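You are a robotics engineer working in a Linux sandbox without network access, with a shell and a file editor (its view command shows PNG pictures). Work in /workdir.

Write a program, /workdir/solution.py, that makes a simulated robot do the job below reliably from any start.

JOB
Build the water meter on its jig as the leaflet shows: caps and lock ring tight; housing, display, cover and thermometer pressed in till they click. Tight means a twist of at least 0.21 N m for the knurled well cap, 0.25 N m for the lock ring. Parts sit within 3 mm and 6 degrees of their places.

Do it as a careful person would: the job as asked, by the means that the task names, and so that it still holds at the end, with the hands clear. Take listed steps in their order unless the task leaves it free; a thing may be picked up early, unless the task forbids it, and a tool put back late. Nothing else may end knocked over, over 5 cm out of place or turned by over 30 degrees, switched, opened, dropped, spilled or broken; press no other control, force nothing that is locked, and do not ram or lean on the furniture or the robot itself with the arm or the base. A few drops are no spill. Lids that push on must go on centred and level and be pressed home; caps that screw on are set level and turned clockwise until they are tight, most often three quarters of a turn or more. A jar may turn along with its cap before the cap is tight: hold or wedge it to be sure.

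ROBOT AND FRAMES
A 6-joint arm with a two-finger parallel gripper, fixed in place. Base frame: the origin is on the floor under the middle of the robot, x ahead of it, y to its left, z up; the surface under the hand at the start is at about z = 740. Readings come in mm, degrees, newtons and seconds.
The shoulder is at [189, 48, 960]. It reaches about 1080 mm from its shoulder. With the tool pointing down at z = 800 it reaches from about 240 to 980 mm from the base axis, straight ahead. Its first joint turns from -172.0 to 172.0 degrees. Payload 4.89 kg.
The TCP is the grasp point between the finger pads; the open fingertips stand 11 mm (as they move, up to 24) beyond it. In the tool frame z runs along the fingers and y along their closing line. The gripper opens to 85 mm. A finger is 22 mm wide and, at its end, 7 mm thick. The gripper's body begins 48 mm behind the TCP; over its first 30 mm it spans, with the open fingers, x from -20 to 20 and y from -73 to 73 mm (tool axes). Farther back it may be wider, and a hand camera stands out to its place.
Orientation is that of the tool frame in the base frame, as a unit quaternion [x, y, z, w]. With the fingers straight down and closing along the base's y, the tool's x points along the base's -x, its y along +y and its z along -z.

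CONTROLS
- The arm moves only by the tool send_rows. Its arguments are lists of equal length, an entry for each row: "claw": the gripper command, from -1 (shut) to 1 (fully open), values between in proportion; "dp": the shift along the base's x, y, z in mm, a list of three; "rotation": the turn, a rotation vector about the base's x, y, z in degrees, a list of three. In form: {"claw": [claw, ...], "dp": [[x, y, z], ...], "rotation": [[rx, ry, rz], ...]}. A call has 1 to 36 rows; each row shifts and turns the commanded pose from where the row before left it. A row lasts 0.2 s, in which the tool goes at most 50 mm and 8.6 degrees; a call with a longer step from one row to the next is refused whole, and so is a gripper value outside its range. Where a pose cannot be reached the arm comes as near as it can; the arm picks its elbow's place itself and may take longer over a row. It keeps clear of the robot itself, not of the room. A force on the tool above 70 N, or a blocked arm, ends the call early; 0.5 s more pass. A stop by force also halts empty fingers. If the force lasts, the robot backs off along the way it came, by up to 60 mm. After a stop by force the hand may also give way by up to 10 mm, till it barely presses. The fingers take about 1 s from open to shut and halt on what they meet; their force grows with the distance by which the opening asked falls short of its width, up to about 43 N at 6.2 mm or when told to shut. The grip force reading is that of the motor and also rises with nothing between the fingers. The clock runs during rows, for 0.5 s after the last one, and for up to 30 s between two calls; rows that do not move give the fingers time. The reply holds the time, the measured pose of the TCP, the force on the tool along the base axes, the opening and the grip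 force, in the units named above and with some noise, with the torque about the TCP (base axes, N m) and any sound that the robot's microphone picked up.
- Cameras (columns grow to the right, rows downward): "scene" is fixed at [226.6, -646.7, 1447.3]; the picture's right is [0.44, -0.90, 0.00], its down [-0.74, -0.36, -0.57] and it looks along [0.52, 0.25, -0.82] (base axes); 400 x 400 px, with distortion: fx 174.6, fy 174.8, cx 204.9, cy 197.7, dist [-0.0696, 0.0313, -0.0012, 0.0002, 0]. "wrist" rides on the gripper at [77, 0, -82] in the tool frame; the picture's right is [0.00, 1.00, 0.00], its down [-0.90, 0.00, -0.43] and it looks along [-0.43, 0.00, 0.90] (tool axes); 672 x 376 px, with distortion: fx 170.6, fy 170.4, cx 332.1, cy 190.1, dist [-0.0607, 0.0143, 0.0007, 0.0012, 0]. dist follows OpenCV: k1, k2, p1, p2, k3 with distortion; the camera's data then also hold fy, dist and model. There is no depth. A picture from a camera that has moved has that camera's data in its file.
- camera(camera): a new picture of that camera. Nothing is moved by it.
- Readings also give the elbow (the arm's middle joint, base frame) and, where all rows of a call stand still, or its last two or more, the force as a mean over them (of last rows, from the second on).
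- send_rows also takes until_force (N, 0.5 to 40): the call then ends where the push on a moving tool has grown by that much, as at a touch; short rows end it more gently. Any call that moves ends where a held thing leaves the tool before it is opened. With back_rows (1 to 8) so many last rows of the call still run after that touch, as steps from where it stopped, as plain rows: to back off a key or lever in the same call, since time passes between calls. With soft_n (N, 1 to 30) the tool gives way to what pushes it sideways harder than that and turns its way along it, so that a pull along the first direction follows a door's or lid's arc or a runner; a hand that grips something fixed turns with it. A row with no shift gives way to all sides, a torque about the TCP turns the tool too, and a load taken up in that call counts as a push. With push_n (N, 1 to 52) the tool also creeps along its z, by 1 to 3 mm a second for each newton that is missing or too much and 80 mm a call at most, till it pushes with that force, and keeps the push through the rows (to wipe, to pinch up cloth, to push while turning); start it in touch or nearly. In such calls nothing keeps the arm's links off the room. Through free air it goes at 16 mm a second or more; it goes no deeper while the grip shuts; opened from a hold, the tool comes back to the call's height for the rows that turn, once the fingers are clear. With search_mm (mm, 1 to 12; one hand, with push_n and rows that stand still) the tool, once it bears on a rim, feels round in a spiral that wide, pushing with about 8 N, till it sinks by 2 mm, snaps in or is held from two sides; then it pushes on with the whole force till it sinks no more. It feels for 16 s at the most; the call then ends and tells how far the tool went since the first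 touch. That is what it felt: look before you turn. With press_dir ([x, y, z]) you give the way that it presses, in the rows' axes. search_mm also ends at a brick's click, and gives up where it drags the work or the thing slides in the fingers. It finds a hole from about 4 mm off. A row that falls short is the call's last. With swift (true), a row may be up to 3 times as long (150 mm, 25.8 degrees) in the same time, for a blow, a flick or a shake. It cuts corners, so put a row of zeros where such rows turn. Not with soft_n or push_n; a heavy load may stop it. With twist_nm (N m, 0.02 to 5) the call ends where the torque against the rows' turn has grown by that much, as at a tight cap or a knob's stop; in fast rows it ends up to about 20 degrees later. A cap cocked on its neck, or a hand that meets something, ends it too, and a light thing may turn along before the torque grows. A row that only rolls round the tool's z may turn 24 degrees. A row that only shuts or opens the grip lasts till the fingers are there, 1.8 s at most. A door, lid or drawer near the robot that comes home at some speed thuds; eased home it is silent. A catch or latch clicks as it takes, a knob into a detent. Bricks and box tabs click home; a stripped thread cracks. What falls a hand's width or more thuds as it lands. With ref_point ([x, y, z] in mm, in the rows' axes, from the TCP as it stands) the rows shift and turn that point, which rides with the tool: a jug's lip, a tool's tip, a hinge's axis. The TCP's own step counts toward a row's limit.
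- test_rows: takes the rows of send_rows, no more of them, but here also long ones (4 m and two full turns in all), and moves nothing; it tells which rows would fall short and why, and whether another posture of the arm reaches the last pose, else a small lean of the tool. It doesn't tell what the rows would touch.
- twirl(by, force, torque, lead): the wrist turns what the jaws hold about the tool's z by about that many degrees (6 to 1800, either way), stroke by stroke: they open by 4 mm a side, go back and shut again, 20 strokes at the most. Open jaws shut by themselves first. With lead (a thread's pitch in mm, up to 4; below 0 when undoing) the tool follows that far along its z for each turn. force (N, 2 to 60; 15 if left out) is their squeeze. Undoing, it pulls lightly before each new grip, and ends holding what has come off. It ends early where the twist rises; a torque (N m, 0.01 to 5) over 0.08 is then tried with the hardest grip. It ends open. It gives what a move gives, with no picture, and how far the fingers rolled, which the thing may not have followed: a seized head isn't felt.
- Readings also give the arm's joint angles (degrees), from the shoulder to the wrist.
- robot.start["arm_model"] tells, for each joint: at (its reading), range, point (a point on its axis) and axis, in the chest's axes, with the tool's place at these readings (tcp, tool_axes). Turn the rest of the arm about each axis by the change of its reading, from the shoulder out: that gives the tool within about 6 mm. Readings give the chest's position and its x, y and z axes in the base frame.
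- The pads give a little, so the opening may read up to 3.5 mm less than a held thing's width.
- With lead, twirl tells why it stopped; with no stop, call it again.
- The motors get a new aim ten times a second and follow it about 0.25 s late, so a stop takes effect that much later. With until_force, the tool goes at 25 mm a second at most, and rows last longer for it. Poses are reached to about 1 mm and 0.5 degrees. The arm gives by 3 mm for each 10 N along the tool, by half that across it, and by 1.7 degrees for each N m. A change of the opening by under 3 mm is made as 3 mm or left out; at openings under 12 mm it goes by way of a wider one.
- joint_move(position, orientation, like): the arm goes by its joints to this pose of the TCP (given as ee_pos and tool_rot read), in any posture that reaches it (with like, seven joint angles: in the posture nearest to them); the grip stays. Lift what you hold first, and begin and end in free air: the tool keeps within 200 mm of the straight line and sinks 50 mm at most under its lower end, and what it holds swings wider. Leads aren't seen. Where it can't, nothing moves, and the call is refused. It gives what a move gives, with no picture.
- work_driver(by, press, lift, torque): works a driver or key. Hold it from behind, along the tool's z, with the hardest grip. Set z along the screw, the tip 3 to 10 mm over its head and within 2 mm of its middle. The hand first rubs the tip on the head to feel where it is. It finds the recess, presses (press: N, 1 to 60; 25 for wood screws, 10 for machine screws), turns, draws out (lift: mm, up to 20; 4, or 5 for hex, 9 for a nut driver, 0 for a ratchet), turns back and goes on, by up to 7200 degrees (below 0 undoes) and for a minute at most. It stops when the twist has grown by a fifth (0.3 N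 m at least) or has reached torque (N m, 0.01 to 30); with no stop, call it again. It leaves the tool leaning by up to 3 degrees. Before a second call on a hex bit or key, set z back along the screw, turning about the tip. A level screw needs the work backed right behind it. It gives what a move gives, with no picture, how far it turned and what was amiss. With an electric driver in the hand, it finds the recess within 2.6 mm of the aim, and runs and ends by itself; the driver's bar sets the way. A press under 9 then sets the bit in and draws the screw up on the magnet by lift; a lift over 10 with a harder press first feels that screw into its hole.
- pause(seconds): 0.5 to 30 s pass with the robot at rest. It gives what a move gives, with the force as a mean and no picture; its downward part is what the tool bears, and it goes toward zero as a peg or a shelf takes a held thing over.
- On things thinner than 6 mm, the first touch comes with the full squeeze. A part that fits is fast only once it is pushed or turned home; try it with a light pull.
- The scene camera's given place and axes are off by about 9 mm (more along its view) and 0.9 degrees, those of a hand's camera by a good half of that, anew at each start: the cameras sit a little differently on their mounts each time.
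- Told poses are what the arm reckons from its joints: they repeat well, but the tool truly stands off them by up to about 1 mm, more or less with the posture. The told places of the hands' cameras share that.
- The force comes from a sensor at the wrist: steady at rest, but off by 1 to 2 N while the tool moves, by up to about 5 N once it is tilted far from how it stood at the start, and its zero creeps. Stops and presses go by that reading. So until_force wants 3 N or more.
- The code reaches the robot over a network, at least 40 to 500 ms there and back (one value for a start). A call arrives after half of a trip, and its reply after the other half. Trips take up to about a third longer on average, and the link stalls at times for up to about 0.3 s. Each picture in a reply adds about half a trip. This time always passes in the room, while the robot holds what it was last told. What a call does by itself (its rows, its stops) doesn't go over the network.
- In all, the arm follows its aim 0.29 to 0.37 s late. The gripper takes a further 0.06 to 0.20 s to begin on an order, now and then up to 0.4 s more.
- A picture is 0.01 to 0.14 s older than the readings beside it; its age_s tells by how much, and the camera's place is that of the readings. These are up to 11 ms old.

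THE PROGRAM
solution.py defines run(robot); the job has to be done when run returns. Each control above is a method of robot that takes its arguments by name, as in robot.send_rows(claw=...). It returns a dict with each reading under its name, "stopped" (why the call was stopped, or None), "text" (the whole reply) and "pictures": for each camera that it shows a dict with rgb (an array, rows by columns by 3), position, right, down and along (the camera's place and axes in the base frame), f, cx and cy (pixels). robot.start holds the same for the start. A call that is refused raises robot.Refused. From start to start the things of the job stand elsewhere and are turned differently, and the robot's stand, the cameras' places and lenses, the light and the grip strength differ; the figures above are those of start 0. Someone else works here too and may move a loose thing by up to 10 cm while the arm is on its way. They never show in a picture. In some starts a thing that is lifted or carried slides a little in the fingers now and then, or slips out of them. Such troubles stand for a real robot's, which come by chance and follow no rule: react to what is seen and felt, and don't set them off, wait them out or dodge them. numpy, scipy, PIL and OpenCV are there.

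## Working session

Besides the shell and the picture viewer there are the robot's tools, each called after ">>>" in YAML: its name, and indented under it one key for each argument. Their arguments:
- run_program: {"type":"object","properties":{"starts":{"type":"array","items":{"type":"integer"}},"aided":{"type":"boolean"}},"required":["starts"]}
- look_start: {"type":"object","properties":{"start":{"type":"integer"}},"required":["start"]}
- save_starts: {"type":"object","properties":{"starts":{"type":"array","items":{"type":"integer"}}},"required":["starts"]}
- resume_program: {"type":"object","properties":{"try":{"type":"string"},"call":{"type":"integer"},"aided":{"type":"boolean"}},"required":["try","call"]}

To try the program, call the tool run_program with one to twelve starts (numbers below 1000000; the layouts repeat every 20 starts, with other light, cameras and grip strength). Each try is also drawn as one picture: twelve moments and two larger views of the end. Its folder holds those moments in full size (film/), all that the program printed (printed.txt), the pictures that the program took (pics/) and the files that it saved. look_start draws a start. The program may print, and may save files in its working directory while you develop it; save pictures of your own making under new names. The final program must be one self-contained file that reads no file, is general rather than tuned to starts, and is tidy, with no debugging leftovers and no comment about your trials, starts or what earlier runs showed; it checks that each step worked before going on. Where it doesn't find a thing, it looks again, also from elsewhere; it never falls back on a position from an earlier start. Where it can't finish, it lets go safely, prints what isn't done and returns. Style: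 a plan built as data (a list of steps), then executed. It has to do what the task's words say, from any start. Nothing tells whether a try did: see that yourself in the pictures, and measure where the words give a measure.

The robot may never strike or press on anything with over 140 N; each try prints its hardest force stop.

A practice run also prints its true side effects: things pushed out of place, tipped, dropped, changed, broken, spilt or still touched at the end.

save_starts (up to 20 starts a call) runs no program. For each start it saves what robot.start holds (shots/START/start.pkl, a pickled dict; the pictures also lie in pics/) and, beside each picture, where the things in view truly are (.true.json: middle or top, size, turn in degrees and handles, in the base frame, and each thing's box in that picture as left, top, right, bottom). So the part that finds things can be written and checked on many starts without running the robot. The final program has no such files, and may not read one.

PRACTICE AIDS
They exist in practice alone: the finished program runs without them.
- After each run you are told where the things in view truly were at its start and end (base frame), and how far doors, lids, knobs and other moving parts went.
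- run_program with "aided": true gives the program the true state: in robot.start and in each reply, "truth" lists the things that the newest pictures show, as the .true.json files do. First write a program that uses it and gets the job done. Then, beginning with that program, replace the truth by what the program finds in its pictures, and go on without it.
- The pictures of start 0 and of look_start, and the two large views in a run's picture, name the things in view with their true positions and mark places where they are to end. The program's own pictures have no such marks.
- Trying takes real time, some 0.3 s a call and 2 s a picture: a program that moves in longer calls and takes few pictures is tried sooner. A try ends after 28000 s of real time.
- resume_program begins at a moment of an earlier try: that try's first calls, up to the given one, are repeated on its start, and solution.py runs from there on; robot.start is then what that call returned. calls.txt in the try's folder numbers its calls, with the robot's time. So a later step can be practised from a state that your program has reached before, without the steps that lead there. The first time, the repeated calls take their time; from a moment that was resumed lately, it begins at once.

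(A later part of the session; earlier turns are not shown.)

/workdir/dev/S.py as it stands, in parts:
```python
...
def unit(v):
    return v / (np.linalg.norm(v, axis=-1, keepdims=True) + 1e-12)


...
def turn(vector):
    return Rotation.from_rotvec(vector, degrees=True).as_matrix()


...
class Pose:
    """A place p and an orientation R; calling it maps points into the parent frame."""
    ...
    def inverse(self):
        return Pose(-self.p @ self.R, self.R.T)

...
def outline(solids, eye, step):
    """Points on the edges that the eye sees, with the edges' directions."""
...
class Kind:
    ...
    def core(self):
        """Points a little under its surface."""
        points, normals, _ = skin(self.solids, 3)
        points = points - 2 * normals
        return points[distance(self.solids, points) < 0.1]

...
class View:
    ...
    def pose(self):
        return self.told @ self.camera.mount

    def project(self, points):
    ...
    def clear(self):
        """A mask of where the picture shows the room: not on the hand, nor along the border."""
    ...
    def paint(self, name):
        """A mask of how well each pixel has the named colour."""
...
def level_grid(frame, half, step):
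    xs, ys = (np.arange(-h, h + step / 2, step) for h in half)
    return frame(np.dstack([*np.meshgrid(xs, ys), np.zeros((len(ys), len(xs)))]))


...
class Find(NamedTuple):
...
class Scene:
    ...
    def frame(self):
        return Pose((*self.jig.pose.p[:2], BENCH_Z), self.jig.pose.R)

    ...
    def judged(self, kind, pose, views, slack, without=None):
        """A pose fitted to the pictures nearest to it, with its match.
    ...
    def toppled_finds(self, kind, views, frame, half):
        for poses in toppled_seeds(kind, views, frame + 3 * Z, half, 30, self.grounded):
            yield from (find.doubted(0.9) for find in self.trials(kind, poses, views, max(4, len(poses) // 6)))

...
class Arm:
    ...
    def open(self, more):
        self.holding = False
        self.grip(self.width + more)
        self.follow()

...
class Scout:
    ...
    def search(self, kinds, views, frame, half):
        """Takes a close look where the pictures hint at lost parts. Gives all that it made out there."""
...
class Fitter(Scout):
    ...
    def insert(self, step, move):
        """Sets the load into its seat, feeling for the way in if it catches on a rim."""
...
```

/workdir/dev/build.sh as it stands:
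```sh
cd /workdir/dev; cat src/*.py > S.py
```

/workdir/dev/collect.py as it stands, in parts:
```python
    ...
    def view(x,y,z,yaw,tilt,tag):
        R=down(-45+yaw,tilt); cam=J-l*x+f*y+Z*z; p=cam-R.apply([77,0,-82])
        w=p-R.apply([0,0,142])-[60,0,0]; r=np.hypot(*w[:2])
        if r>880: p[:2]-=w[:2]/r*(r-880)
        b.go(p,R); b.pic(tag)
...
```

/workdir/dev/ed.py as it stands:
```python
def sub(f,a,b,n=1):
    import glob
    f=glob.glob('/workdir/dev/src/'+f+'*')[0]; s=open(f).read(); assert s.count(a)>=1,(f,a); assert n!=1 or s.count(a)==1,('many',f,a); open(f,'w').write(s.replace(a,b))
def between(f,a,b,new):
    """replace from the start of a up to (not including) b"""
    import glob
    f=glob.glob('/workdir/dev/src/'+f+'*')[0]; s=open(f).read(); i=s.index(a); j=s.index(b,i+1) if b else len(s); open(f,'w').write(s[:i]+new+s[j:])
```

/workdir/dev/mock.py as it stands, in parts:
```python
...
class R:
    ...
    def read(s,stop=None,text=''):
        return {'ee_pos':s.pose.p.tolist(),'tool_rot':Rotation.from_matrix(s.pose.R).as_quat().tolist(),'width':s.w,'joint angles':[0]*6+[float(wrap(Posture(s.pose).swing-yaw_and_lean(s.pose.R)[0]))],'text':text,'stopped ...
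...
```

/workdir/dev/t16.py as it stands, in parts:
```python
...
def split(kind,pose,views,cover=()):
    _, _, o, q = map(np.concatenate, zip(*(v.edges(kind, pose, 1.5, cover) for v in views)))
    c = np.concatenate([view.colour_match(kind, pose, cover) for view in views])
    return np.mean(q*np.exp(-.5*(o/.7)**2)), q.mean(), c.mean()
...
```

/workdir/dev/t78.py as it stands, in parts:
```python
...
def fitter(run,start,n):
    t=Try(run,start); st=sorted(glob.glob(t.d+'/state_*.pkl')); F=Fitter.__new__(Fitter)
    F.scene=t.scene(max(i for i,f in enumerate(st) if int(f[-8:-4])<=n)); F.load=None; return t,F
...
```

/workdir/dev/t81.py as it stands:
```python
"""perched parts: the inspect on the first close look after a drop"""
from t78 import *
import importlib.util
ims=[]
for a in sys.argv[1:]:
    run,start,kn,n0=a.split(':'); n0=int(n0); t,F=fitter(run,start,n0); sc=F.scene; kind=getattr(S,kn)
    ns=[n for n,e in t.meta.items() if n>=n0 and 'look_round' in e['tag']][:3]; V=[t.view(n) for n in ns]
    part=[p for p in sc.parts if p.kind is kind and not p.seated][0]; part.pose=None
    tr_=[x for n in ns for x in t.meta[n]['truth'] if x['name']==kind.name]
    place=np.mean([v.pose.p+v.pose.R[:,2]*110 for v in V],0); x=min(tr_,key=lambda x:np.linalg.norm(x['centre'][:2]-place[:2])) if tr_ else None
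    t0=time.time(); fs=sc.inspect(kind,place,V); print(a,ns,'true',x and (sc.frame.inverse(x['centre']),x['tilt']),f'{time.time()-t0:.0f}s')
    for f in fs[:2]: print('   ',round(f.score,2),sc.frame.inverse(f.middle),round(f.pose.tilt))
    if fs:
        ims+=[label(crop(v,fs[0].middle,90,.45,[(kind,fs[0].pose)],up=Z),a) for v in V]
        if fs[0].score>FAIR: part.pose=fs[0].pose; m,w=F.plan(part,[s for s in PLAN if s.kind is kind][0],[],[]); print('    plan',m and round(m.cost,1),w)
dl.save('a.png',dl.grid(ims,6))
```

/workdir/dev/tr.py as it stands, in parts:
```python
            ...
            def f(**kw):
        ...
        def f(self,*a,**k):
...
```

```bash
cd /workdir/dev; cat > t83.py <<'E'
from t78 import *
def streaks(view,blur):
    gx, gy = (cv2.Sobel(view.rgb, cv2.CV_32F, *d) / 8 for d in ((1, 0), (0, 1)))
    xx, yy, xy = ((a).sum(2) for a in (gx * gx, gy * gy, gx * gy))
    power = xx + yy + float(2 * view.grain) ** 2
    return cv2.GaussianBlur(np.dstack([(yy - xx), -2 * xy]) / power[...,None] * (view.clear[...,None]>0), (0,0), blur)
def tumbled(kind,views,spots,count,blur=2,N=240):
    k=np.arange(N)+.5; tilts=np.degrees(np.arccos(1-2*k/N)); out=[]
    pix=[v.project(spots) for v in views]; J=[np.float32((v.project(spots[:,None]+np.eye(3))-p[:,None])) for v,p in zip(views,pix)]
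    maps=[np.dstack([streaks(v,blur),cv2.GaussianBlur(np.max([v.paint(s.side) for s in kind.bulk],0)/np.float32(255),(0,0),blur)]) for v in views]; c=spots.mean(0)
    for i,tilt in enumerate(tilts):
        R=turn(Z*137.5*i)@turn(Y*tilt); pose=Pose(c-R@(Z*kind.height/2),R); score=0; col=0
        body=np.float32(pose(kind.core[::len(kind.core)//15])-c)
        for v,p,j,m in zip(views,pix,J,maps):
            pts,ways=outline(kind.solids,pose.inverse(v.pose.p),kind.radius/3.5); pts=pose(pts)
            along=unit(v.project(pts+ways@R.T)-v.project(pts))@(1,1j); w=np.float32(np.c_[(along**2).real,(along**2).imag,0*along.real])
            g=np.float32(pts-c)@j+np.float32(p[:,None])
            score=score+cv2.remap(m,g,None,cv2.INTER_NEAREST).reshape(len(spots),-1)@w.ravel()/len(pts)
            col=col+cv2.remap(m,body@j+np.float32(p[:,None]),None,cv2.INTER_NEAREST)[...,2].mean(1)
        s=score*(col/len(views))**2; b=s.argmax(); out.append(Find(s[b],kind,pose+(spots[b]-c)))
    return sorted(out,key=lambda f:-f.score)[:count]
if __name__=='__main__':
  for run,start,kind,n0 in ((24,190,BELL,322),(24,194,SHIELD,569),(24,180,IMPELLER,202)):
    t,F=fitter(run,start,n0); sc=F.scene
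    ns=[n for n,e in t.meta.items() if n>=n0 and 'look_round' in e['tag']][:3]; V=[t.view(n) for n in ns]
    part=[p for p in sc.parts if p.kind is kind and not p.seated][0]; part.pose=None
    x=[x for n in ns for x in t.meta[n]['truth'] if x['name']==kind.name][0]; c=np.array(x['centre'],float)
    place=np.mean([v.pose.p+v.pose.R[:,2]*110 for v in V],0); frame,half=Pose((*place[:2], BENCH_Z), sc.frame.R), (36 + kind.radius,) * 2
    relief=sc.relief()
    spots=np.vstack([level_grid(frame+Z*z,half,3).reshape(-1,3) for z in range(40,150,3)])
    spots=spots[(spots[:,2]>relief.at(spots,1)) & (spots[:,2]<relief.at(spots,int(kind.radius))+kind.radius)]
    for blur in (1.5,2.5):
        t0=time.time(); fs=tumbled(kind,V,spots,12,blur); print(kind.name,len(spots),blur,f'{time.time()-t0:.0f}s',[(round(float(f.score),2),round(np.linalg.norm(f.middle-c)),round(float(sc.judged(kind,f.pose,V,LOOSE).score),2)) for f in fs])
E
python3 t83.py
```

```text
sealing bell 24734 1.5 30s [(0.7, 3, 0.46), (0.62, 14, 0.17), (0.62, 11, 0.19), (0.61, 17, 0.22), (0.6, 14, 0.19), (0.6, 4, 0.25), (0.6, 68, 0.04), (0.59, 3, 0.28), (0.58, 17, 0.19), (0.58, 21, 0.22), (0.57, 18, 0.2), (0.57, 10, 0.15)]
sealing bell 24734 2.5 23s [(0.6, 3, 0.46), (0.57, 67, 0.04), (0.57, 10, 0.18), (0.57, 12, 0.17), (0.56, 11, 0.19), (0.56, 17, 0.18), (0.54, 3, 0.28), (0.53, 20, 0.18), (0.53, 10, 0.15), (0.52, 5, 0.23), (0.52, 8, 0.18), (0.52, 12, 0.17)]
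shield ring 14320 1.5 15s [(0.77, 98, 0.12), (0.76, 96, 0.08), (0.76, 98, 0.15), (0.7, 86, 0.1), (0.7, 89, 0.08), (0.66, 72, 0.08), (0.65, 60, 0.05), (0.64, 89, 0.08), (0.63, 74, 0.08), (0.6, 86, 0.05), (0.6, 86, 0.05), (0.59, 99, 0.15)]
shield ring 14320 2.5 14s [(0.65, 96, 0.16), (0.64, 97, 0.09), (0.64, 93, 0.07), (0.61, 89, 0.08), (0.59, 87, 0.06), (0.58, 89, 0.08), (0.57, 67, 0.05), (0.57, 74, 0.08), (0.56, 99, 0.15), (0.55, 74, 0.08), (0.53, 61, 0.07), (0.53, 59, 0.11)]Traceback (most recent call last):
  File "/workdir/dev/t83.py", line 33, in <module>
    t0=time.time(); fs=tumbled(kind,V,spots,12,blur); print(kind.name,len(spots),blur,f'{time.time()-t0:.0f}s',[(round(float(f.score),2),round(np.linalg.norm(f.middle-c)),round(float(sc.judged(kind,f.pose,V,LOOSE).score),2)) for f in fs])
                       ~~~~~~~^^^^^^^^^^^^^^^^^^^^^^
  File "/workdir/dev/t83.py", line 18, in tumbled
    score=score+cv2.remap(m,g,None,cv2.INTER_NEAREST).reshape(len(spots),-1)@w.ravel()/len(pts)
                ~~~~~~~~~^^^^^^^^^^^^^^^^^^^^^^^^^^^^
cv2.error: OpenCV(4.12.0) /io/opencv/modules/imgproc/src/imgwarp.cpp:1703: error: (-215:Assertion failed) !_map1.empty() in function 'remap'
```

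```bash
cd /workdir/dev; python3 - <<'E'
from ed import *
sub('d_','views, max(4, len(poses) // 6)))','views, 10))')
E
sh build.sh
awk '/^== measuring/{f=1} /^== bowl/{f=0} f' ../runs/024_start197/trace.txt | grep -E '==|plan|hover|!!|sight_in|height|slide|push_n|TRUE' | awk '!/pic TRUE/ || !seen[$4 $5 $6]++' | cut -c1-150 | tail -26; echo; grep -B14 -A8 'does not sit right' ../runs/024_start189/trace.txt | grep -E 'plan|hover|!!|sight_in|height|slide|push_n|TRUE|tighten' | cut -c1-150
```

```text
   #309 pic TRUE [-0.1  0.9][48. 88.] y-31 t2
  slide? 14.0 held [25.8  0.  48.5]
  #310 t806.0 12r push_n=9.2 search_mm=4 [ 0.3 -0.8 87.7] F [-0.8  2.1  1.8] Tz 0.01 w 38.1 q 0 STOP row 12: it sank and bears again, or is held from 
  #313 pic TRUE [0.6 0.2][34. 72.] y-31 t0
  sight_in_seat -> <measuring chamber 0.64 [ 0.9  0.7 34. ] y-0 t0.1>
== impeller real 2133 cpu 194 rss 334
 plan -> c0.0 g0.0 w12 [lean0 yaw45 +14]->[lean0 yaw1 +14] False seat
  #315 pic TRUE [-328.2 -172.9][ 4. 58.] y11 t0
  hover <impeller 0.45 [-328.3 -172.4    4. ] y-0 t0.0> moved [ 1.3 -0.3 -0. ]
  height 31.8
  #323 t830.1 12r push_n=6.1 soft_n=1 [  0.3   0.3 129.1] F [-0.8  0.1  6.6] Tz 0.01 w 12.1 q -1 
  #324 t839.6 12r push_n=8.1 search_mm=4 [  1.1   6.7 123.5] F [-1.3 -0.9 -0.4] Tz 0.02 w 12.1 q 0 STOP row 12: it sank and bears again, or is held fr
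  #325 t842.7 12r push_n=6.1 soft_n=1 [  0.8  10.  120.5] F [ 0.1 -0.3  4.4] Tz 0.03 w 12.1 q 0 
  !! it does not go in
  height 1.0
   #333 pic TRUE [  -1.6 -167.4][ 0. 54.] y-29 t0
 plan -> c0.0 g0.0 w12 [lean0 yaw-0 +14]->[lean0 yaw1 +14] False seat
  #366 pic TRUE [ 29.3 -81.1][ 0. 54.] y-59 t0
  hover <impeller 0.00 [  -1.1 -169.5    0. ] y-0 t0.0> moved [-1.9  1.3 -0. ]
  !! it is not where it was
 sight_in_seat -> <impeller 0.00 [ 0.1 -0.3 38.6] y0 t0.5>
 plan -> c0.1 g0.0 w12 [lean0 yaw-45 +14]->[lean0 yaw1 +14] False seat
  hover <impeller 0.39 [ 29.9 -81.4   0. ] y0 t0.0> moved [ 0.1 -0.   0. ]
  height -0.3
  #390 pic TRUE [0.4 0.2][39. 93.] y-12 t0
  sight_in_seat -> <impeller 0.35 [ 0.4 -0.2 37.7] y0 t1.0>

  tighten -> True
  #260 pic TRUE [-54.9  -0.1][45. 68.] y-148 t0 [56.8 -0.1][48. 71.] y-155 t0
  sight_in_seat -> <knurled well cap 0.53 [55.9 -0.8 48.5] y-0 t2.0>
   #262 pic TRUE [-54.9  -0.1][45. 68.] y-148 t0 [56.8 -0.1][48. 71.] y-155 t0
   #264 pic TRUE [-54.9  -0.1][45. 68.] y-148 t0 [56.8 -0.1][48. 71.] y-155 t0
   #266 pic TRUE [-54.9  -0.1][45. 68.] y-148 t0 [56.8 -0.1][48. 71.] y-155 t0
  sight_in_seat -> <knurled well cap 0.68 [55.5 -1.2 48.4] y0 t1.6>
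  !! it does not sit right
  #268 pic TRUE [-54.9  -0.1][45. 68.] y-148 t0 [56.8 -0.1][48. 71.] y-155 t0
  #270 pic TRUE [-54.9  -0.1][45. 68.] y-148 t0 [56.8 -0.1][48. 71.] y-155 t0
  #272 pic TRUE [-54.9  -0.1][45. 68.] y-148 t0 [56.8 -0.1][48. 71.] y-155 t0
 sight_in_seat -> <knurled well cap 0.67 [55.5 -1.1 48.4] y-0 t1.2>
```

```bash
cd /workdir/dev; awk '/#2(2[2-9]|[3-9][0-9]) t/ || /tighten/' ../runs/024_start189/trace.txt | awk '/#222/{f=1} f' | cut -c1-125 | sed 's/^ *//' | head -62
```

```text
#222 t532.8 15r [  0.2 -96.7  77.7] F [-2.  -1.9  0.9] Tz 0.23 w 85.2 q 6 
#224 t536.9 15r [ -41.  -125.2   76.8] F [ 0.  -1.5  0.4] Tz 0.09 w 85.2 q -69 
#226 t543.1 2r [ -41.  -125.4   88. ] F [ 0.7 -1.3  0.2] Tz 0.09 w 85.2 q -68 
#227 t546.7 14r [  -0.2 -139.6   85.1] F [ 1. -1.  0.] Tz 0.01 w 45.2 q 6 
#228 t547.9 2r [  -0.2 -139.7   62.3] F [ 0.9 -0.6  0. ] Tz 0.01 w 45.2 q 6 
#230 t549.4 2r [  -0.1 -139.5   46.8] F [ 1.4 -0.6  0.1] Tz 0.03 w 45.2 q 6 
#231 t551.0 4r until_force=5 [  -0.7 -140.1   31.7] F [ 0.9 -0.8  0.6] Tz 0.01 w 45.2 q 6 
#232 t553.5 3r [  -0.7 -140.2   31.6] F [ 1.  -0.3  0.6] Tz 0.0 w 30.8 q 6 
#233 t554.9 3r [  -0.9 -140.4   94. ] F [ 1.1 -0.4 -0.9] Tz 0.01 w 30.8 q 6 
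#234 t557.9 11r [ 56.3   0.  110.1] F [ 1.  -0.5 -0.9] Tz 0.01 w 30.8 q -74 
#235 t559.0 2r [ 55.9   0.1 105.9] F [ 0.7 -0.4 -0.7] Tz 0.01 w 30.8 q -74 
#236 t561.8 12r until_force=4 [57.1 -0.1 83. ] F [-1.2 -2.7 -1.7] Tz 0.03 w 30.4 q -74 STOP row 10: the force on the tool 
#237 t563.4 3r [57.1 -0.2 83. ] F [-0.8 -4.2 -2.1] Tz 0.03 w 30.4 q -74 
#238 t565.8 8r push_n=4.3 soft_n=1 [57.1 -0.1 83. ] F [ 0.5 -0.3  2.6] Tz 0.02 w 30.4 q -74 
#239 t569.3 14r twist_nm=0.273 [54.9  1.1 82.1] F [ 0.4 -1.7  4.7] Tz 0.04 w 30.4 q 136 
#240 t571.4 3r [54.9  1.1 82.2] F [ 1.  -0.5 -0.1] Tz 0.01 w 39.6 q 136 
#241 t579.1 35r [54.6  1.6 80.1] F [ 1.  -0.6 -0.2] Tz 0.03 w 39.6 q -135 
#242 t581.1 3r [55.9  0.5 80.5] F [-2.3 -0.1  0.9] Tz 0.01 w 30.4 q -135 
#243 t586.2 18r twist_nm=0.273 [56.1 -0.6 79.1] F [ 1.5 -0.8  0.1] Tz -0.01 w 30.4 q 134 STOP row 18: the torque grew by th
#244 t587.6 3r [55.9 -0.5 79.2] F [ 1.2 -0.3  1. ] Tz 0.6 w 30.4 q 135 
#245 t589.0 3r [55.9 -0.4 79.2] F [ 1.6 -0.3 -0.2] Tz 0.15 w 30.4 q 139 
#246 t590.4 3r [55.8 -0.4 79.2] F [0.3 0.2 1.1] Tz 0.23 w 30.4 q 141 
#247 t591.9 3r [55.9 -0.3 79.2] F [ 1.6 -0.5 -0.2] Tz 0.11 w 30.4 q 144 
#248 t593.3 3r [55.9 -0.3 79.2] F [ 0.7 -0.6  0.8] Tz 0.13 w 30.4 q 147 
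#249 t594.6 3r [55.9 -0.3 79.2] F [ 1.7 -0.4  0.7] Tz 0.17 w 30.4 q 149 
#250 t596.0 3r [55.9 -0.3 79.2] F [ 0.  -0.8  1. ] Tz 0.12 w 30.4 q 152 
#251 t597.4 3r [55.9 -0.3 79.2] F [ 0.8 -0.2  0.9] Tz 0.06 w 30.4 q 155 
#252 t598.8 3r [55.9 -0.3 79.2] F [ 1.9 -0.8  0.1] Tz 0.13 w 30.4 q 157 
#253 t600.2 3r [55.9 -0.2 79.2] F [ 2.2 -0.6  0.1] Tz 0.13 w 30.4 q 160 
#254 t601.6 3r [55.9 -0.2 79.2] F [ 1.3 -0.1  0.2] Tz 0.09 w 30.4 q 163 
#255 t603.0 3r [56.  -0.1 79.2] F [ 1.3 -0.8  0.3] Tz 0.05 w 30.4 q 165 
#256 t604.3 3r [56.  -0.1 79.2] F [ 0.6 -0.8  0.4] Tz 0.08 w 30.4 q 168 
#257 t605.7 3r [56.  -0.1 79.2] F [-1.  -1.8  0.8] Tz 0.02 w 30.4 q 170 
tighten -> True
#258 t607.5 3r [55.9 -0.1 79.4] F [ 0.6 -0.3  0.2] Tz 0.01 w 39.6 q 171 
#259 t608.9 3r [ 56.3  -0.7 124.1] F [ 0.8 -0.7 -0.4] Tz 0.0 w 39.6 q 171 
#261 t613.6 18r [ 95.8  14.8 119.4] F [ 0.4 -0.8  0. ] Tz -0.01 w 85.2 q 74 
#263 t617.5 15r [ 56.1  42.6 119.6] F [-1.7 -2.   0.8] Tz 0.22 w 85.2 q 0 
#265 t621.5 15r [ 16.5  14.7 119.3] F [ 0.2 -1.5  0.7] Tz 0.09 w 85.2 q -74 
#267 t628.2 26r [ 96.2  13.3 131.7] F [ 0.6 -0.7 -0.2] Tz -0.02 w 85.2 q 74 
#269 t632.2 15r [ 55.2  41.9 131.9] F [-1.4 -1.9  0.7] Tz 0.18 w 85.2 q 1 
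#271 t636.1 15r [ 15.1  13.2 131.8] F [ 0.5 -1.4  0.6] Tz 0.09 w 85.2 q -74 
#273 t656.4 13r [ 55.3  -0.8 109.8] F [ 1.1 -0.4 -0.2] Tz 0.01 w 39.2 q -135 
#274 t657.5 2r [55.9  0.2 83. ] F [ 0.9 -0.5  0. ] Tz 0.01 w 39.2 q -135 
#275 t658.7 2r [55.9  0.2 83.2] F [ 0.8 -0.6  0.3] Tz 0.01 w 39.2 q -135 
#276 t660.5 3r [56.8 -0.1 83.4] F [-2.3 -0.2  0.7] Tz 0.0 w 30.8 q -135 
#277 t668.5 36r twist_nm=0.273 [57.  -0.8 83.2] F [-2.1 -1.   0.1] Tz 0.04 w 30.8 q -63 
#278 t676.5 36r twist_nm=0.273 [55.9 -1.4 82.7] F [-3.1  1.6  0.2] Tz 0.04 w 30.8 q 9 
#279 t684.8 36r twist_nm=0.273 [55.6 -0.7 82.4] F [0.2 2.2 0. ] Tz 0.01 w 30.8 q 81 
#280 t691.4 29r twist_nm=0.273 [55.6 -0.1 81.9] F [ 0.5  3.  -0.1] Tz 0.03 w 30.8 q 139 
#281 t693.2 3r [55.6  0.4 83.7] F [ 0.9 -0.6 -0.1] Tz -0.01 w 39.6 q 139 
#282 t701.2 36r [55.7  0.4 83.7] F [ 0.7 -0.6  0. ] Tz 0.0 w 39.6 q -135 
#283 t703.0 3r [56.3 -0.3 83.9] F [-1.5  0.   0.3] Tz 0.0 w 30.8 q -135 
#284 t711.0 36r twist_nm=0.273 [56.5 -0.9 83.3] F [-3.1  1.9  0.7] Tz 0.03 w 30.8 q -63 
#285 t719.0 36r twist_nm=0.273 [56.  -1.1 82.9] F [-2.9  0.5  0.6] Tz 0.05 w 30.8 q 9 
#286 t727.0 36r twist_nm=0.273 [55.7 -0.8 82.7] F [-0.1  2.6  0.2] Tz 0.03 w 30.8 q 81 
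#287 t733.6 29r twist_nm=0.273 [55.9 -0.4 82.4] F [-0.8  3.5  0.2] Tz 0.04 w 30.8 q 139 
#288 t735.8 3r [55.8 -0.5 82.4] F [ 0.5 -0.3  0. ] Tz 0.01 w 39.6 q 139 
#289 t743.7 36r [55.8  0.4 84.1] F [ 1.   0.  -0.1] Tz 0.0 w 39.6 q -135 
#290 t745.7 3r [56.3 -0.1 84.2] F [-1.9  0.2  0.3] Tz 0.01 w 30.8 q -135 
#291 t749.5 36r twist_nm=0.273 [56.4 -0.3 84.1] F [ 0.  -0.1  0.3] Tz -0.11 w 30.8 q -114 STOP row 12: the torque grew by t
#292 t750.9 3r [56.3 -0.4 84.1] F [ 0.3 -0.2  0.3] Tz 0.15 w 30.8 q -112 
```

```bash
cd /workdir/dev; cat > t84.py <<'E'
import glob,re,numpy as np
rows=[]
for f in sorted(glob.glob('../runs/0[12][0-9]_start*/trace.txt')):
    if int(f.split('/')[2][:3])<19: continue
    L=open(f).read().split('\n'); kind=None
    for i,l in enumerate(L):
        if l.startswith('== '): kind=l.split()[1]
        if 'tighten ->' in l:
            j=i-1; T=[]
            while 'twist_nm' not in L[j]: T.insert(0,float(re.search(r'Tz (\S+)',L[j])[1])); j-=1
            nxt=[x for x in L[i:i+400] if 'sight_in_seat' in x][:1]
            z=nxt and re.search(r'\[([^\]]*)\]',nxt[0])[1].split()[2]
            rows.append((f.split('/')[2],kind,l.split()[-1],T,z))
print(len(rows))
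for k in ('knurled','lock'):
    R=[r for r in rows if r[1]==k and r[2]=='True']; print(k,len(R),'steps',np.bincount([len(r[3]) for r in R]))
    print(' mean of last 4',np.sort([np.mean(r[3][-4:]) for r in R if len(r[3])>=8]).round(2)[:14])
    print(' heights',np.percentile([float(r[4]) for r in R if r[4]],[0,5,50,95,99,100]))
    for r in sorted((r for r in R if len(r[3])>=8),key=lambda r:np.mean(r[3][-4:]))[:6]: print('  ',r[0],r[3],r[4])
    for r in [r for r in R if len(r[3])<=2][:5]: print('  short',r[0],r[3],r[4])
    for r in [r for r in rows if r[1]==k and r[2]!='True'][:8]: print('  False',r[0],r[3],r[4])
E
python3 t84.py
```

```text
111
knurled 78 steps [ 0  0  2  0  1  0  0  0  5  0  8  9  2  1  6 44]
 mean of last 4 [0.06 0.12 0.12 0.18 0.18 0.19 0.2  0.2  0.2  0.2  0.21 0.22 0.22 0.22]
 heights [44.2   44.685 45.9   47.46  48.038 48.5  ]
   024_start189 [0.6, 0.15, 0.23, 0.11, 0.13, 0.17, 0.12, 0.06, 0.13, 0.13, 0.09, 0.05, 0.08, 0.02] 48.5
   019_start148 [0.12, 0.16, 0.21, 0.24, 0.23, 0.28, 0.29, 0.31, 0.38, 0.35, 0.24, 0.21, 0.09, 0.1, 0.07] 45.5
   021_start163 [0.18, 0.21, 0.23, 0.26, 0.29, 0.31, 0.33, 0.35, 0.35, 0.29, 0.25, 0.14, 0.08, 0.06, 0.2] 46.4
   020_start170 [0.19, 0.22, 0.25, 0.28, 0.31, 0.34, 0.36, 0.34, 0.38, 0.34, 0.27, 0.12, 0.15, 0.1, 0.37] 45.7
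   021_start161 [0.23, 0.25, 0.16, 0.31, 0.31, 0.36, 0.39, 0.29, 0.34, 0.33, 0.27, 0.21, 0.15, 0.18, 0.2] 47.
   019_start150 [0.23, 0.24, 0.23, 0.17, 0.24, 0.39, 0.3, 0.29, 0.33, 0.3, 0.31, 0.2, 0.19, 0.15, 0.23] 46.5
  short 021_start176 [0.56, 0.63] 47.8
  short 024_start196 [0.63, 0.52] 47.9
  False 019_start148 [0.02, 0.06, 0.05, 0.01, 0.08, 0.07, 0.05, -0.04, 0.05, 0.02, 0.01, 0.03, 0.01, 0.01, 0.02] 47.8
  False 019_start149 [0.24, 0.24, 0.24, 0.32, 0.3, 0.33, 0.28, 0.31, 0.27, 0.3, 0.27, 0.2, 0.17, 0.17, 0.33] 46.4
  False 020_start161 [0.14, 0.2, 0.14, 0.27, 0.21, 0.29, 0.29, 0.28, 0.23, 0.19, 0.19, 0.14, 0.22, 0.3, 0.32] 46.
  False 021_start170 [0.17, 0.22, 0.21, 0.23, 0.27, 0.28, 0.32, 0.31, 0.29, 0.29, 0.27, 0.24, 0.05, 0.19, 0.33] 47.2
  False 024_start188 [0.05, 0.04, 0.07, 0.06, 0.06, 0.03, 0.1, 0.06, 0.09, 0.1, 0.15, 0.1, 0.07, 0.08, 0.08] 45.7
lock 28 steps [0 0 2 6 4 9 2 2 2 1]
 mean of last 4 [0.42 0.42 0.44]
 heights [53.2   53.37  53.85  54.265 54.373 54.4  ]
   019_start150 [0.45, 0.31, 0.49, 0.27, 0.27, 0.29, 0.55, 0.56] 53.9
   021_start168 [0.29, 0.36, 0.14, 0.13, 0.22, 0.36, 0.51, 0.61] 53.7
   019_start140 [0.03, 0.28, 0.44, 0.18, 0.21, 0.17, 0.51, 0.38, 0.68] 54.1
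  short 024_start192 [0.55, 0.56] 53.6
  short 024_start194 [0.57, 0.46] 53.8
```

```bash
cd /workdir/dev; ls src; wc -l src/*; grep -n "def tighten" -A48 src/g_fitter.py
```

```text
a_geometry.py
b_models.py
c_vision.py
d_scene.py
e_arm.py
f_grasps.py
g_fitter.py
h_plan.py
  234 src/a_geometry.py
  193 src/b_models.py
  268 src/c_vision.py
  411 src/d_scene.py
  125 src/e_arm.py
  156 src/f_grasps.py
  454 src/g_fitter.py
   41 src/h_plan.py
 1882 total
391:    def tighten(self, step, seat):
392-        """Turns on in small steps. Tells whether it bore well over the twist that is asked for."""
393-        arm, twists = self.arm, [0]
394-        while len(twists) < 16 and np.mean(twists[-2:]) < 2 * step.twist and arm.roll < 170:
395-            arm.send([arm.aim.turned(-Z * 40 / step.kind.radius, seat.p)] * 3)
396-            twists.append(arm.reading["ft_torque"][2])
397-        return np.convolve(twists, (0.5, 0.5)).max() > 1.5 * step.twist
398-
399-    def click(self, step):
400-        """Presses a part home: while holding it, and if that is not enough, from above."""
401-        arm, top = self.arm, step.kind.solids[0]
402-        if self.load:
403-            arm.grip(0)
404-            if step.travel > 3 and not arm.clicked:
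405-                self.enter_socket()
406-            self.press((14, 22, 28, 34))
407-            self.let_go()
408-        if not arm.clicked:
409-            opening = 2 * top.half[-1] - 8
410-            hand = Pose(self.seat(step)(Z * (top.z[1] + tip_depth(opening))), self.scene.frame.R @ pointing(180))
411-            self.travel(hand + Z * (step.travel + 10), opening)
412-            arm.feel(-Z * (step.travel + 14))
413-            self.press((25, 35, 45, 52))
414-            arm.push(2)
415-        if not arm.clicked:
416-            print(f"{step.kind.name}: no click was heard")
417-
418-    def enter_socket(self):
419-        """A long plug yields to a light push unless it stands on the socket's rim: then it feels for the way in."""
420-        arm, rim = self.arm, self.arm.pose.p[2]
421-        for options in ({}, {"search_mm": 3}, {"search_mm": 5}):
422-            arm.push(19, **options)
423-            if arm.pose.p[2] < rim - 1:
424-                return
425-        raise Trouble("it does not enter its socket")
426-
427-    def press(self, forces):
428-        for force in forces:
429-            if not self.arm.clicked:
430-                self.arm.push(force)
431-
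432-    def check(self, part, step):
433-        """Looks whether the part sits in its place; if it doesn't seem to, again from three sides."""
434-        self.arm.move(self.arm.aim + Z * 45)
435-        views = [self.arm.look()]
436-        if np.linalg.norm(self.scene.sight_jig(views).p - self.scene.jig.pose.p) > 1:
437-            self.look_over()
438-        find = self.sight_in_seat(part, step, views)
439-        if find.score < (GOOD + FAIR) / 2 or not self.is_in_seat(find.pose, step):
```

```bash
cd /workdir/dev; cat t84.py; cat build.sh; cat ed.py
```

```text
import glob,re,numpy as np
rows=[]
for f in sorted(glob.glob('../runs/0[12][0-9]_start*/trace.txt')):
    if int(f.split('/')[2][:3])<19: continue
    L=open(f).read().split('\n'); kind=None
    for i,l in enumerate(L):
        if l.startswith('== '): kind=l.split()[1]
        if 'tighten ->' in l:
            j=i-1; T=[]
            while 'twist_nm' not in L[j]: T.insert(0,float(re.search(r'Tz (\S+)',L[j])[1])); j-=1
            nxt=[x for x in L[i:i+400] if 'sight_in_seat' in x][:1]
            z=nxt and re.search(r'\[([^\]]*)\]',nxt[0])[1].split()[2]
            rows.append((f.split('/')[2],kind,l.split()[-1],T,z))
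print(len(rows))
for k in ('knurled','lock'):
    R=[r for r in rows if r[1]==k and r[2]=='True']; print(k,len(R),'steps',np.bincount([len(r[3]) for r in R]))
    print(' mean of last 4',np.sort([np.mean(r[3][-4:]) for r in R if len(r[3])>=8]).round(2)[:14])
    print(' heights',np.percentile([float(r[4]) for r in R if r[4]],[0,5,50,95,99,100]))
    for r in sorted((r for r in R if len(r[3])>=8),key=lambda r:np.mean(r[3][-4:]))[:6]: print('  ',r[0],r[3],r[4])
    for r in [r for r in R if len(r[3])<=2][:5]: print('  short',r[0],r[3],r[4])
    for r in [r for r in rows if r[1]==k and r[2]!='True'][:8]: print('  False',r[0],r[3],r[4])
cd /workdir/dev; cat src/*.py > S.py
def sub(f,a,b,n=1):
    import glob
    f=glob.glob('/workdir/dev/src/'+f+'*')[0]; s=open(f).read(); assert s.count(a)>=1,(f,a); assert n!=1 or s.count(a)==1,('many',f,a); open(f,'w').write(s.replace(a,b))
def between(f,a,b,new):
    """replace from the start of a up to (not including) b"""
    import glob
    f=glob.glob('/workdir/dev/src/'+f+'*')[0]; s=open(f).read(); i=s.index(a); j=s.index(b,i+1) if b else len(s); open(f,'w').write(s[:i]+new+s[j:])
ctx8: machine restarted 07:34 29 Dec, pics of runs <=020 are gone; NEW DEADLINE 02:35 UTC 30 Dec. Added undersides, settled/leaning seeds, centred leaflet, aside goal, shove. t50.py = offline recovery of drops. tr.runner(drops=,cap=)
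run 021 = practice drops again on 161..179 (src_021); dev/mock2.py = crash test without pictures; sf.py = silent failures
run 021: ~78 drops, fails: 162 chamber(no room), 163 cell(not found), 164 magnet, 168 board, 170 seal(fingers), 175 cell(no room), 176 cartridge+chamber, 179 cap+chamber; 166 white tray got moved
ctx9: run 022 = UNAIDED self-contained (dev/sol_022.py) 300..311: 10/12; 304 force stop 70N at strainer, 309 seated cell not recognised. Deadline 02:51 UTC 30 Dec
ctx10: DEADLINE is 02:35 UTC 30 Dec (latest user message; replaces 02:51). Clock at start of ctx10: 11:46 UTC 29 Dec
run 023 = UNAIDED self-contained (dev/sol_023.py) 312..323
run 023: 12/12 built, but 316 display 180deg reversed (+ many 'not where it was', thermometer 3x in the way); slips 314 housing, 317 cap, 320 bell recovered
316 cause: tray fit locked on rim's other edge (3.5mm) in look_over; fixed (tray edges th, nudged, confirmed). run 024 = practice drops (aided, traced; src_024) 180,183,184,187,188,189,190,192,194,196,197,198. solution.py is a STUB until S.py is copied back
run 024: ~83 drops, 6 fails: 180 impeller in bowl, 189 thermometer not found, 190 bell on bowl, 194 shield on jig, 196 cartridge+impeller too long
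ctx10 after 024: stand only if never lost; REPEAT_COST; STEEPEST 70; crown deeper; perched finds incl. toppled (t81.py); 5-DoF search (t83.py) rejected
```

```bash
cd /workdir/dev; cat > t85.py <<'E'
exec(open('t84.py').read().split("print(len(rows))")[0])
for k,tw in (('knurled',.21),('lock',.25)):
    R=[r for r in rows if r[1]==k]
    v=[(np.minimum(np.r_[0,r[3]][1:],np.r_[0,r[3]][:-1]).max()/tw,np.convolve(np.r_[0,r[3]],(.5,.5)).max()/tw,r[2],r[0],r[3],r[4]) for r in R]
    v.sort()
    print(k,len(v))
    for x in v[:22]: print('  %.2f %.2f'%x[:2],*x[2:])
E
python3 t85.py; sed -n 355,398p src/g_fitter.py
```

```text
knurled 83
  0.33 0.36 False 019_start148 [0.02, 0.06, 0.05, 0.01, 0.08, 0.07, 0.05, -0.04, 0.05, 0.02, 0.01, 0.03, 0.01, 0.01, 0.02] 47.8
  0.48 0.60 False 024_start188 [0.05, 0.04, 0.07, 0.06, 0.06, 0.03, 0.1, 0.06, 0.09, 0.1, 0.15, 0.1, 0.07, 0.08, 0.08] 45.7
  0.71 1.79 True 024_start189 [0.6, 0.15, 0.23, 0.11, 0.13, 0.17, 0.12, 0.06, 0.13, 0.13, 0.09, 0.05, 0.08, 0.02] 48.5
  1.38 1.69 True 019_start157 [0.1, 0.24, 0.24, 0.26, 0.29, 0.33, 0.27, 0.15, 0.2, 0.2, 0.09, 0.16, 0.28, 0.29, 0.42] 45.7
  1.43 1.48 False 020_start161 [0.14, 0.2, 0.14, 0.27, 0.21, 0.29, 0.29, 0.28, 0.23, 0.19, 0.19, 0.14, 0.22, 0.3, 0.32] 46.
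  1.43 1.50 False 019_start149 [0.24, 0.24, 0.24, 0.32, 0.3, 0.33, 0.28, 0.31, 0.27, 0.3, 0.27, 0.2, 0.17, 0.17, 0.33] 46.4
  1.43 1.64 True 019_start150 [0.23, 0.24, 0.23, 0.17, 0.24, 0.39, 0.3, 0.29, 0.33, 0.3, 0.31, 0.2, 0.19, 0.15, 0.23] 46.5
  1.48 1.50 False 021_start170 [0.17, 0.22, 0.21, 0.23, 0.27, 0.28, 0.32, 0.31, 0.29, 0.29, 0.27, 0.24, 0.05, 0.19, 0.33] 47.2
  1.48 1.55 True 019_start157 [0.21, 0.22, 0.25, 0.27, 0.28, 0.3, 0.3, 0.25, 0.21, 0.12, 0.12, 0.26, 0.31, 0.34, 0.29] 45.9
  1.48 1.60 True 020_start175 [0.12, 0.16, 0.16, 0.17, 0.19, 0.21, 0.24, 0.22, 0.24, 0.26, 0.27, 0.29, 0.3, 0.31, 0.36] 46.
  1.52 1.52 True 019_start156 [0.13, 0.16, 0.18, 0.24, 0.23, 0.26, 0.3, 0.28, 0.32, 0.32, 0.29, 0.25, 0.12, 0.12, 0.34] 44.2
  1.52 1.71 True 019_start159 [0.2, 0.22, 0.2, 0.28, 0.27, 0.38, 0.32, 0.32, 0.32, 0.35, 0.31, 0.27, 0.31, 0.32, 0.4] 46.5
  1.52 1.83 True 020_start162 [0.03, 0.17, 0.27, 0.28, 0.29, 0.31, 0.32, 0.27, 0.09, 0.23, 0.36, 0.31, 0.39, 0.32, 0.45] 47.
  1.57 1.60 True 024_start190 [0.2, 0.21, 0.27, 0.26, 0.29, 0.29, 0.3, 0.33, 0.32, 0.34, 0.33, 0.29, 0.22, 0.19, 0.1] 45.
  1.57 1.62 True 019_start148 [0.13, 0.18, 0.18, 0.22, 0.24, 0.28, 0.34, 0.32, 0.35, 0.33, 0.34, 0.29, 0.26, 0.21, 0.24] 47.8
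  1.57 1.64 True 021_start175 [0.19, 0.2, 0.21, 0.21, 0.26, 0.27, 0.29, 0.33, 0.36, 0.32, 0.29, 0.27, 0.21, 0.13, 0.17] 46.8
  1.57 1.67 True 021_start161 [0.24, 0.27, 0.26, 0.33, 0.37, 0.29, 0.29, 0.35, 0.27, 0.25, 0.18, 0.14, 0.16, 0.28, 0.31] 47.3
  1.57 1.67 True 021_start163 [0.22, 0.3, 0.27, 0.24, 0.31, 0.34, 0.28, 0.29, 0.29, 0.18, 0.18, 0.09, 0.11, 0.33, 0.37] 45.9
  1.57 1.67 True 024_start184 [0.09, 0.22, 0.16, 0.23, 0.29, 0.29, 0.3, 0.32, 0.37, 0.33, 0.33, 0.36, 0.32, 0.27, 0.18] 46.4
  1.62 1.62 True 024_start197 [0.24, 0.17, 0.19, 0.33, 0.28, 0.31, 0.29, 0.24, 0.34, 0.34, 0.23, 0.28, 0.33, 0.22, 0.22] 45.8
  1.62 1.69 True 019_start147 [0.16, 0.24, 0.28, 0.14, 0.25, 0.4, 0.21, 0.24, 0.36, 0.34, 0.37, 0.3, 0.18, 0.17, 0.38] 45.5
  1.62 1.69 True 021_start166 [0.17, 0.22, 0.24, 0.25, 0.3, 0.32, 0.26, 0.33, 0.33, 0.37, 0.34, 0.33, 0.23, 0.22, 0.18] 45.6
lock 28
  1.36 2.02 True 024_start189 [-0.15, 0.53, 0.17, 0.34, 0.67] 54.1
  1.52 2.12 True 019_start140 [0.03, 0.28, 0.44, 0.18, 0.21, 0.17, 0.51, 0.38, 0.68] 54.1
  1.64 2.30 True 020_start165 [-0.05, 0.22, 0.15, 0.41, 0.74] 54.2
  1.68 2.40 True 020_start170 [0.04, 0.42, 0.49, 0.39, 0.81] 53.2
  1.84 2.06 True 024_start194 [0.57, 0.46] 53.8
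  1.84 2.10 True 019_start156 [0.31, 0.4, 0.46, 0.59] 53.7
  1.88 2.04 True 024_start183 [0.41, 0.3, 0.24, 0.55, 0.47] 54.
  1.88 2.50 True 021_start163 [0.26, 0.11, 0.5, 0.4, 0.47, 0.78] 53.7
  1.88 2.92 True 024_start187 [0.45, 0.44, 0.55, 0.29, 0.43, 0.47, 0.99] 54.1
  1.92 2.24 True 021_start173 [0.41, 0.09, 0.56, 0.18, 0.34, 0.48, 0.64] 54.4
  1.96 2.30 True 024_start184 [0.07, 0.46, 0.42, 0.49, 0.66] 54.
  2.00 2.30 True 021_start161 [0.33, 0.5, 0.65] 54.3
  2.04 2.24 True 021_start168 [0.29, 0.36, 0.14, 0.13, 0.22, 0.36, 0.51, 0.61] 53.7
  2.08 2.08 True 019_start148 [0.43, 0.52, 0.52] 53.8
  2.08 2.12 True 021_start166 [0.36, 0.45, 0.54, 0.52] 53.7
  2.12 2.14 True 024_start198 [0.35, 0.54, 0.53] 53.9
  2.12 2.44 True 019_start157 [0.31, 0.53, 0.69] 53.7
  2.12 2.60 True 024_start197 [0.43, 0.4, 0.53, 0.77] 53.8
  2.16 2.24 True 019_start159 [0.38, 0.4, 0.58, 0.54] 53.9
  2.20 2.22 True 019_start150 [0.45, 0.31, 0.49, 0.27, 0.27, 0.29, 0.55, 0.56] 53.9
  2.20 2.22 True 021_start175 [0.34, 0.56, 0.55] 53.8
  2.20 2.22 True 024_start192 [0.55, 0.56] 53.6
                    return self.look_over()
            raise Trouble("there is no room to set it down")
        if part:
            part.pose, self.load = arm.pose @ self.held, None
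            part.lose()

    def screw(self, step):
        """Turns a cap or ring clockwise, stroke by stroke, until it is tight."""
        arm, seat, hold = self.arm, self.seat(step), step.kind.holds[0]
        hand = seat + Z * (step.travel + hold.level + 1 - BITE + tip_depth(hold.width))
        hand.R = pointing(Posture(Pose(hand.p, FINGERS_DOWN)).swing + STROKE)
        holding, free = bool(self.load), step.travel / LEAD - 70
        if holding:
            arm.grip(0)
            arm.push(5, soft_n=1)
            self.load.pose, self.load = seat + Z * step.travel, None
        else:
            free = 0
            self.travel(hand, hold.width + 9)
        for stroke in range(8):
            if stroke or not holding:
                arm.move(hand)
                arm.grip(0)
            try:
                start, roll, room = arm.aim, arm.roll, STROKE + 5 - arm.roll
                fast = np.arange(0, max(1, min(free, room)), 15)
                angles = np.r_[fast[1:], np.arange(fast[-1] + 2, room, 2) if free < room else []]
                stopped = arm.send([start.turned(-Z * angle, seat.p) - Z * angle * LEAD for angle in angles],
                                   twist_nm=1.3 * step.twist)
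                free -= arm.roll - roll
                if stopped and self.tighten(step, seat):
                    return
            finally:
                arm.open(9)
        raise Trouble("it does not get tight")

    def tighten(self, step, seat):
        """Turns on in small steps. Tells whether it bore well over the twist that is asked for."""
        arm, twists = self.arm, [0]
        while len(twists) < 16 and np.mean(twists[-2:]) < 2 * step.twist and arm.roll < 170:
            arm.send([arm.aim.turned(-Z * 40 / step.kind.radius, seat.p)] * 3)
            twists.append(arm.reading["ft_torque"][2])
        return np.convolve(twists, (0.5, 0.5)).max() > 1.5 * step.twist
```

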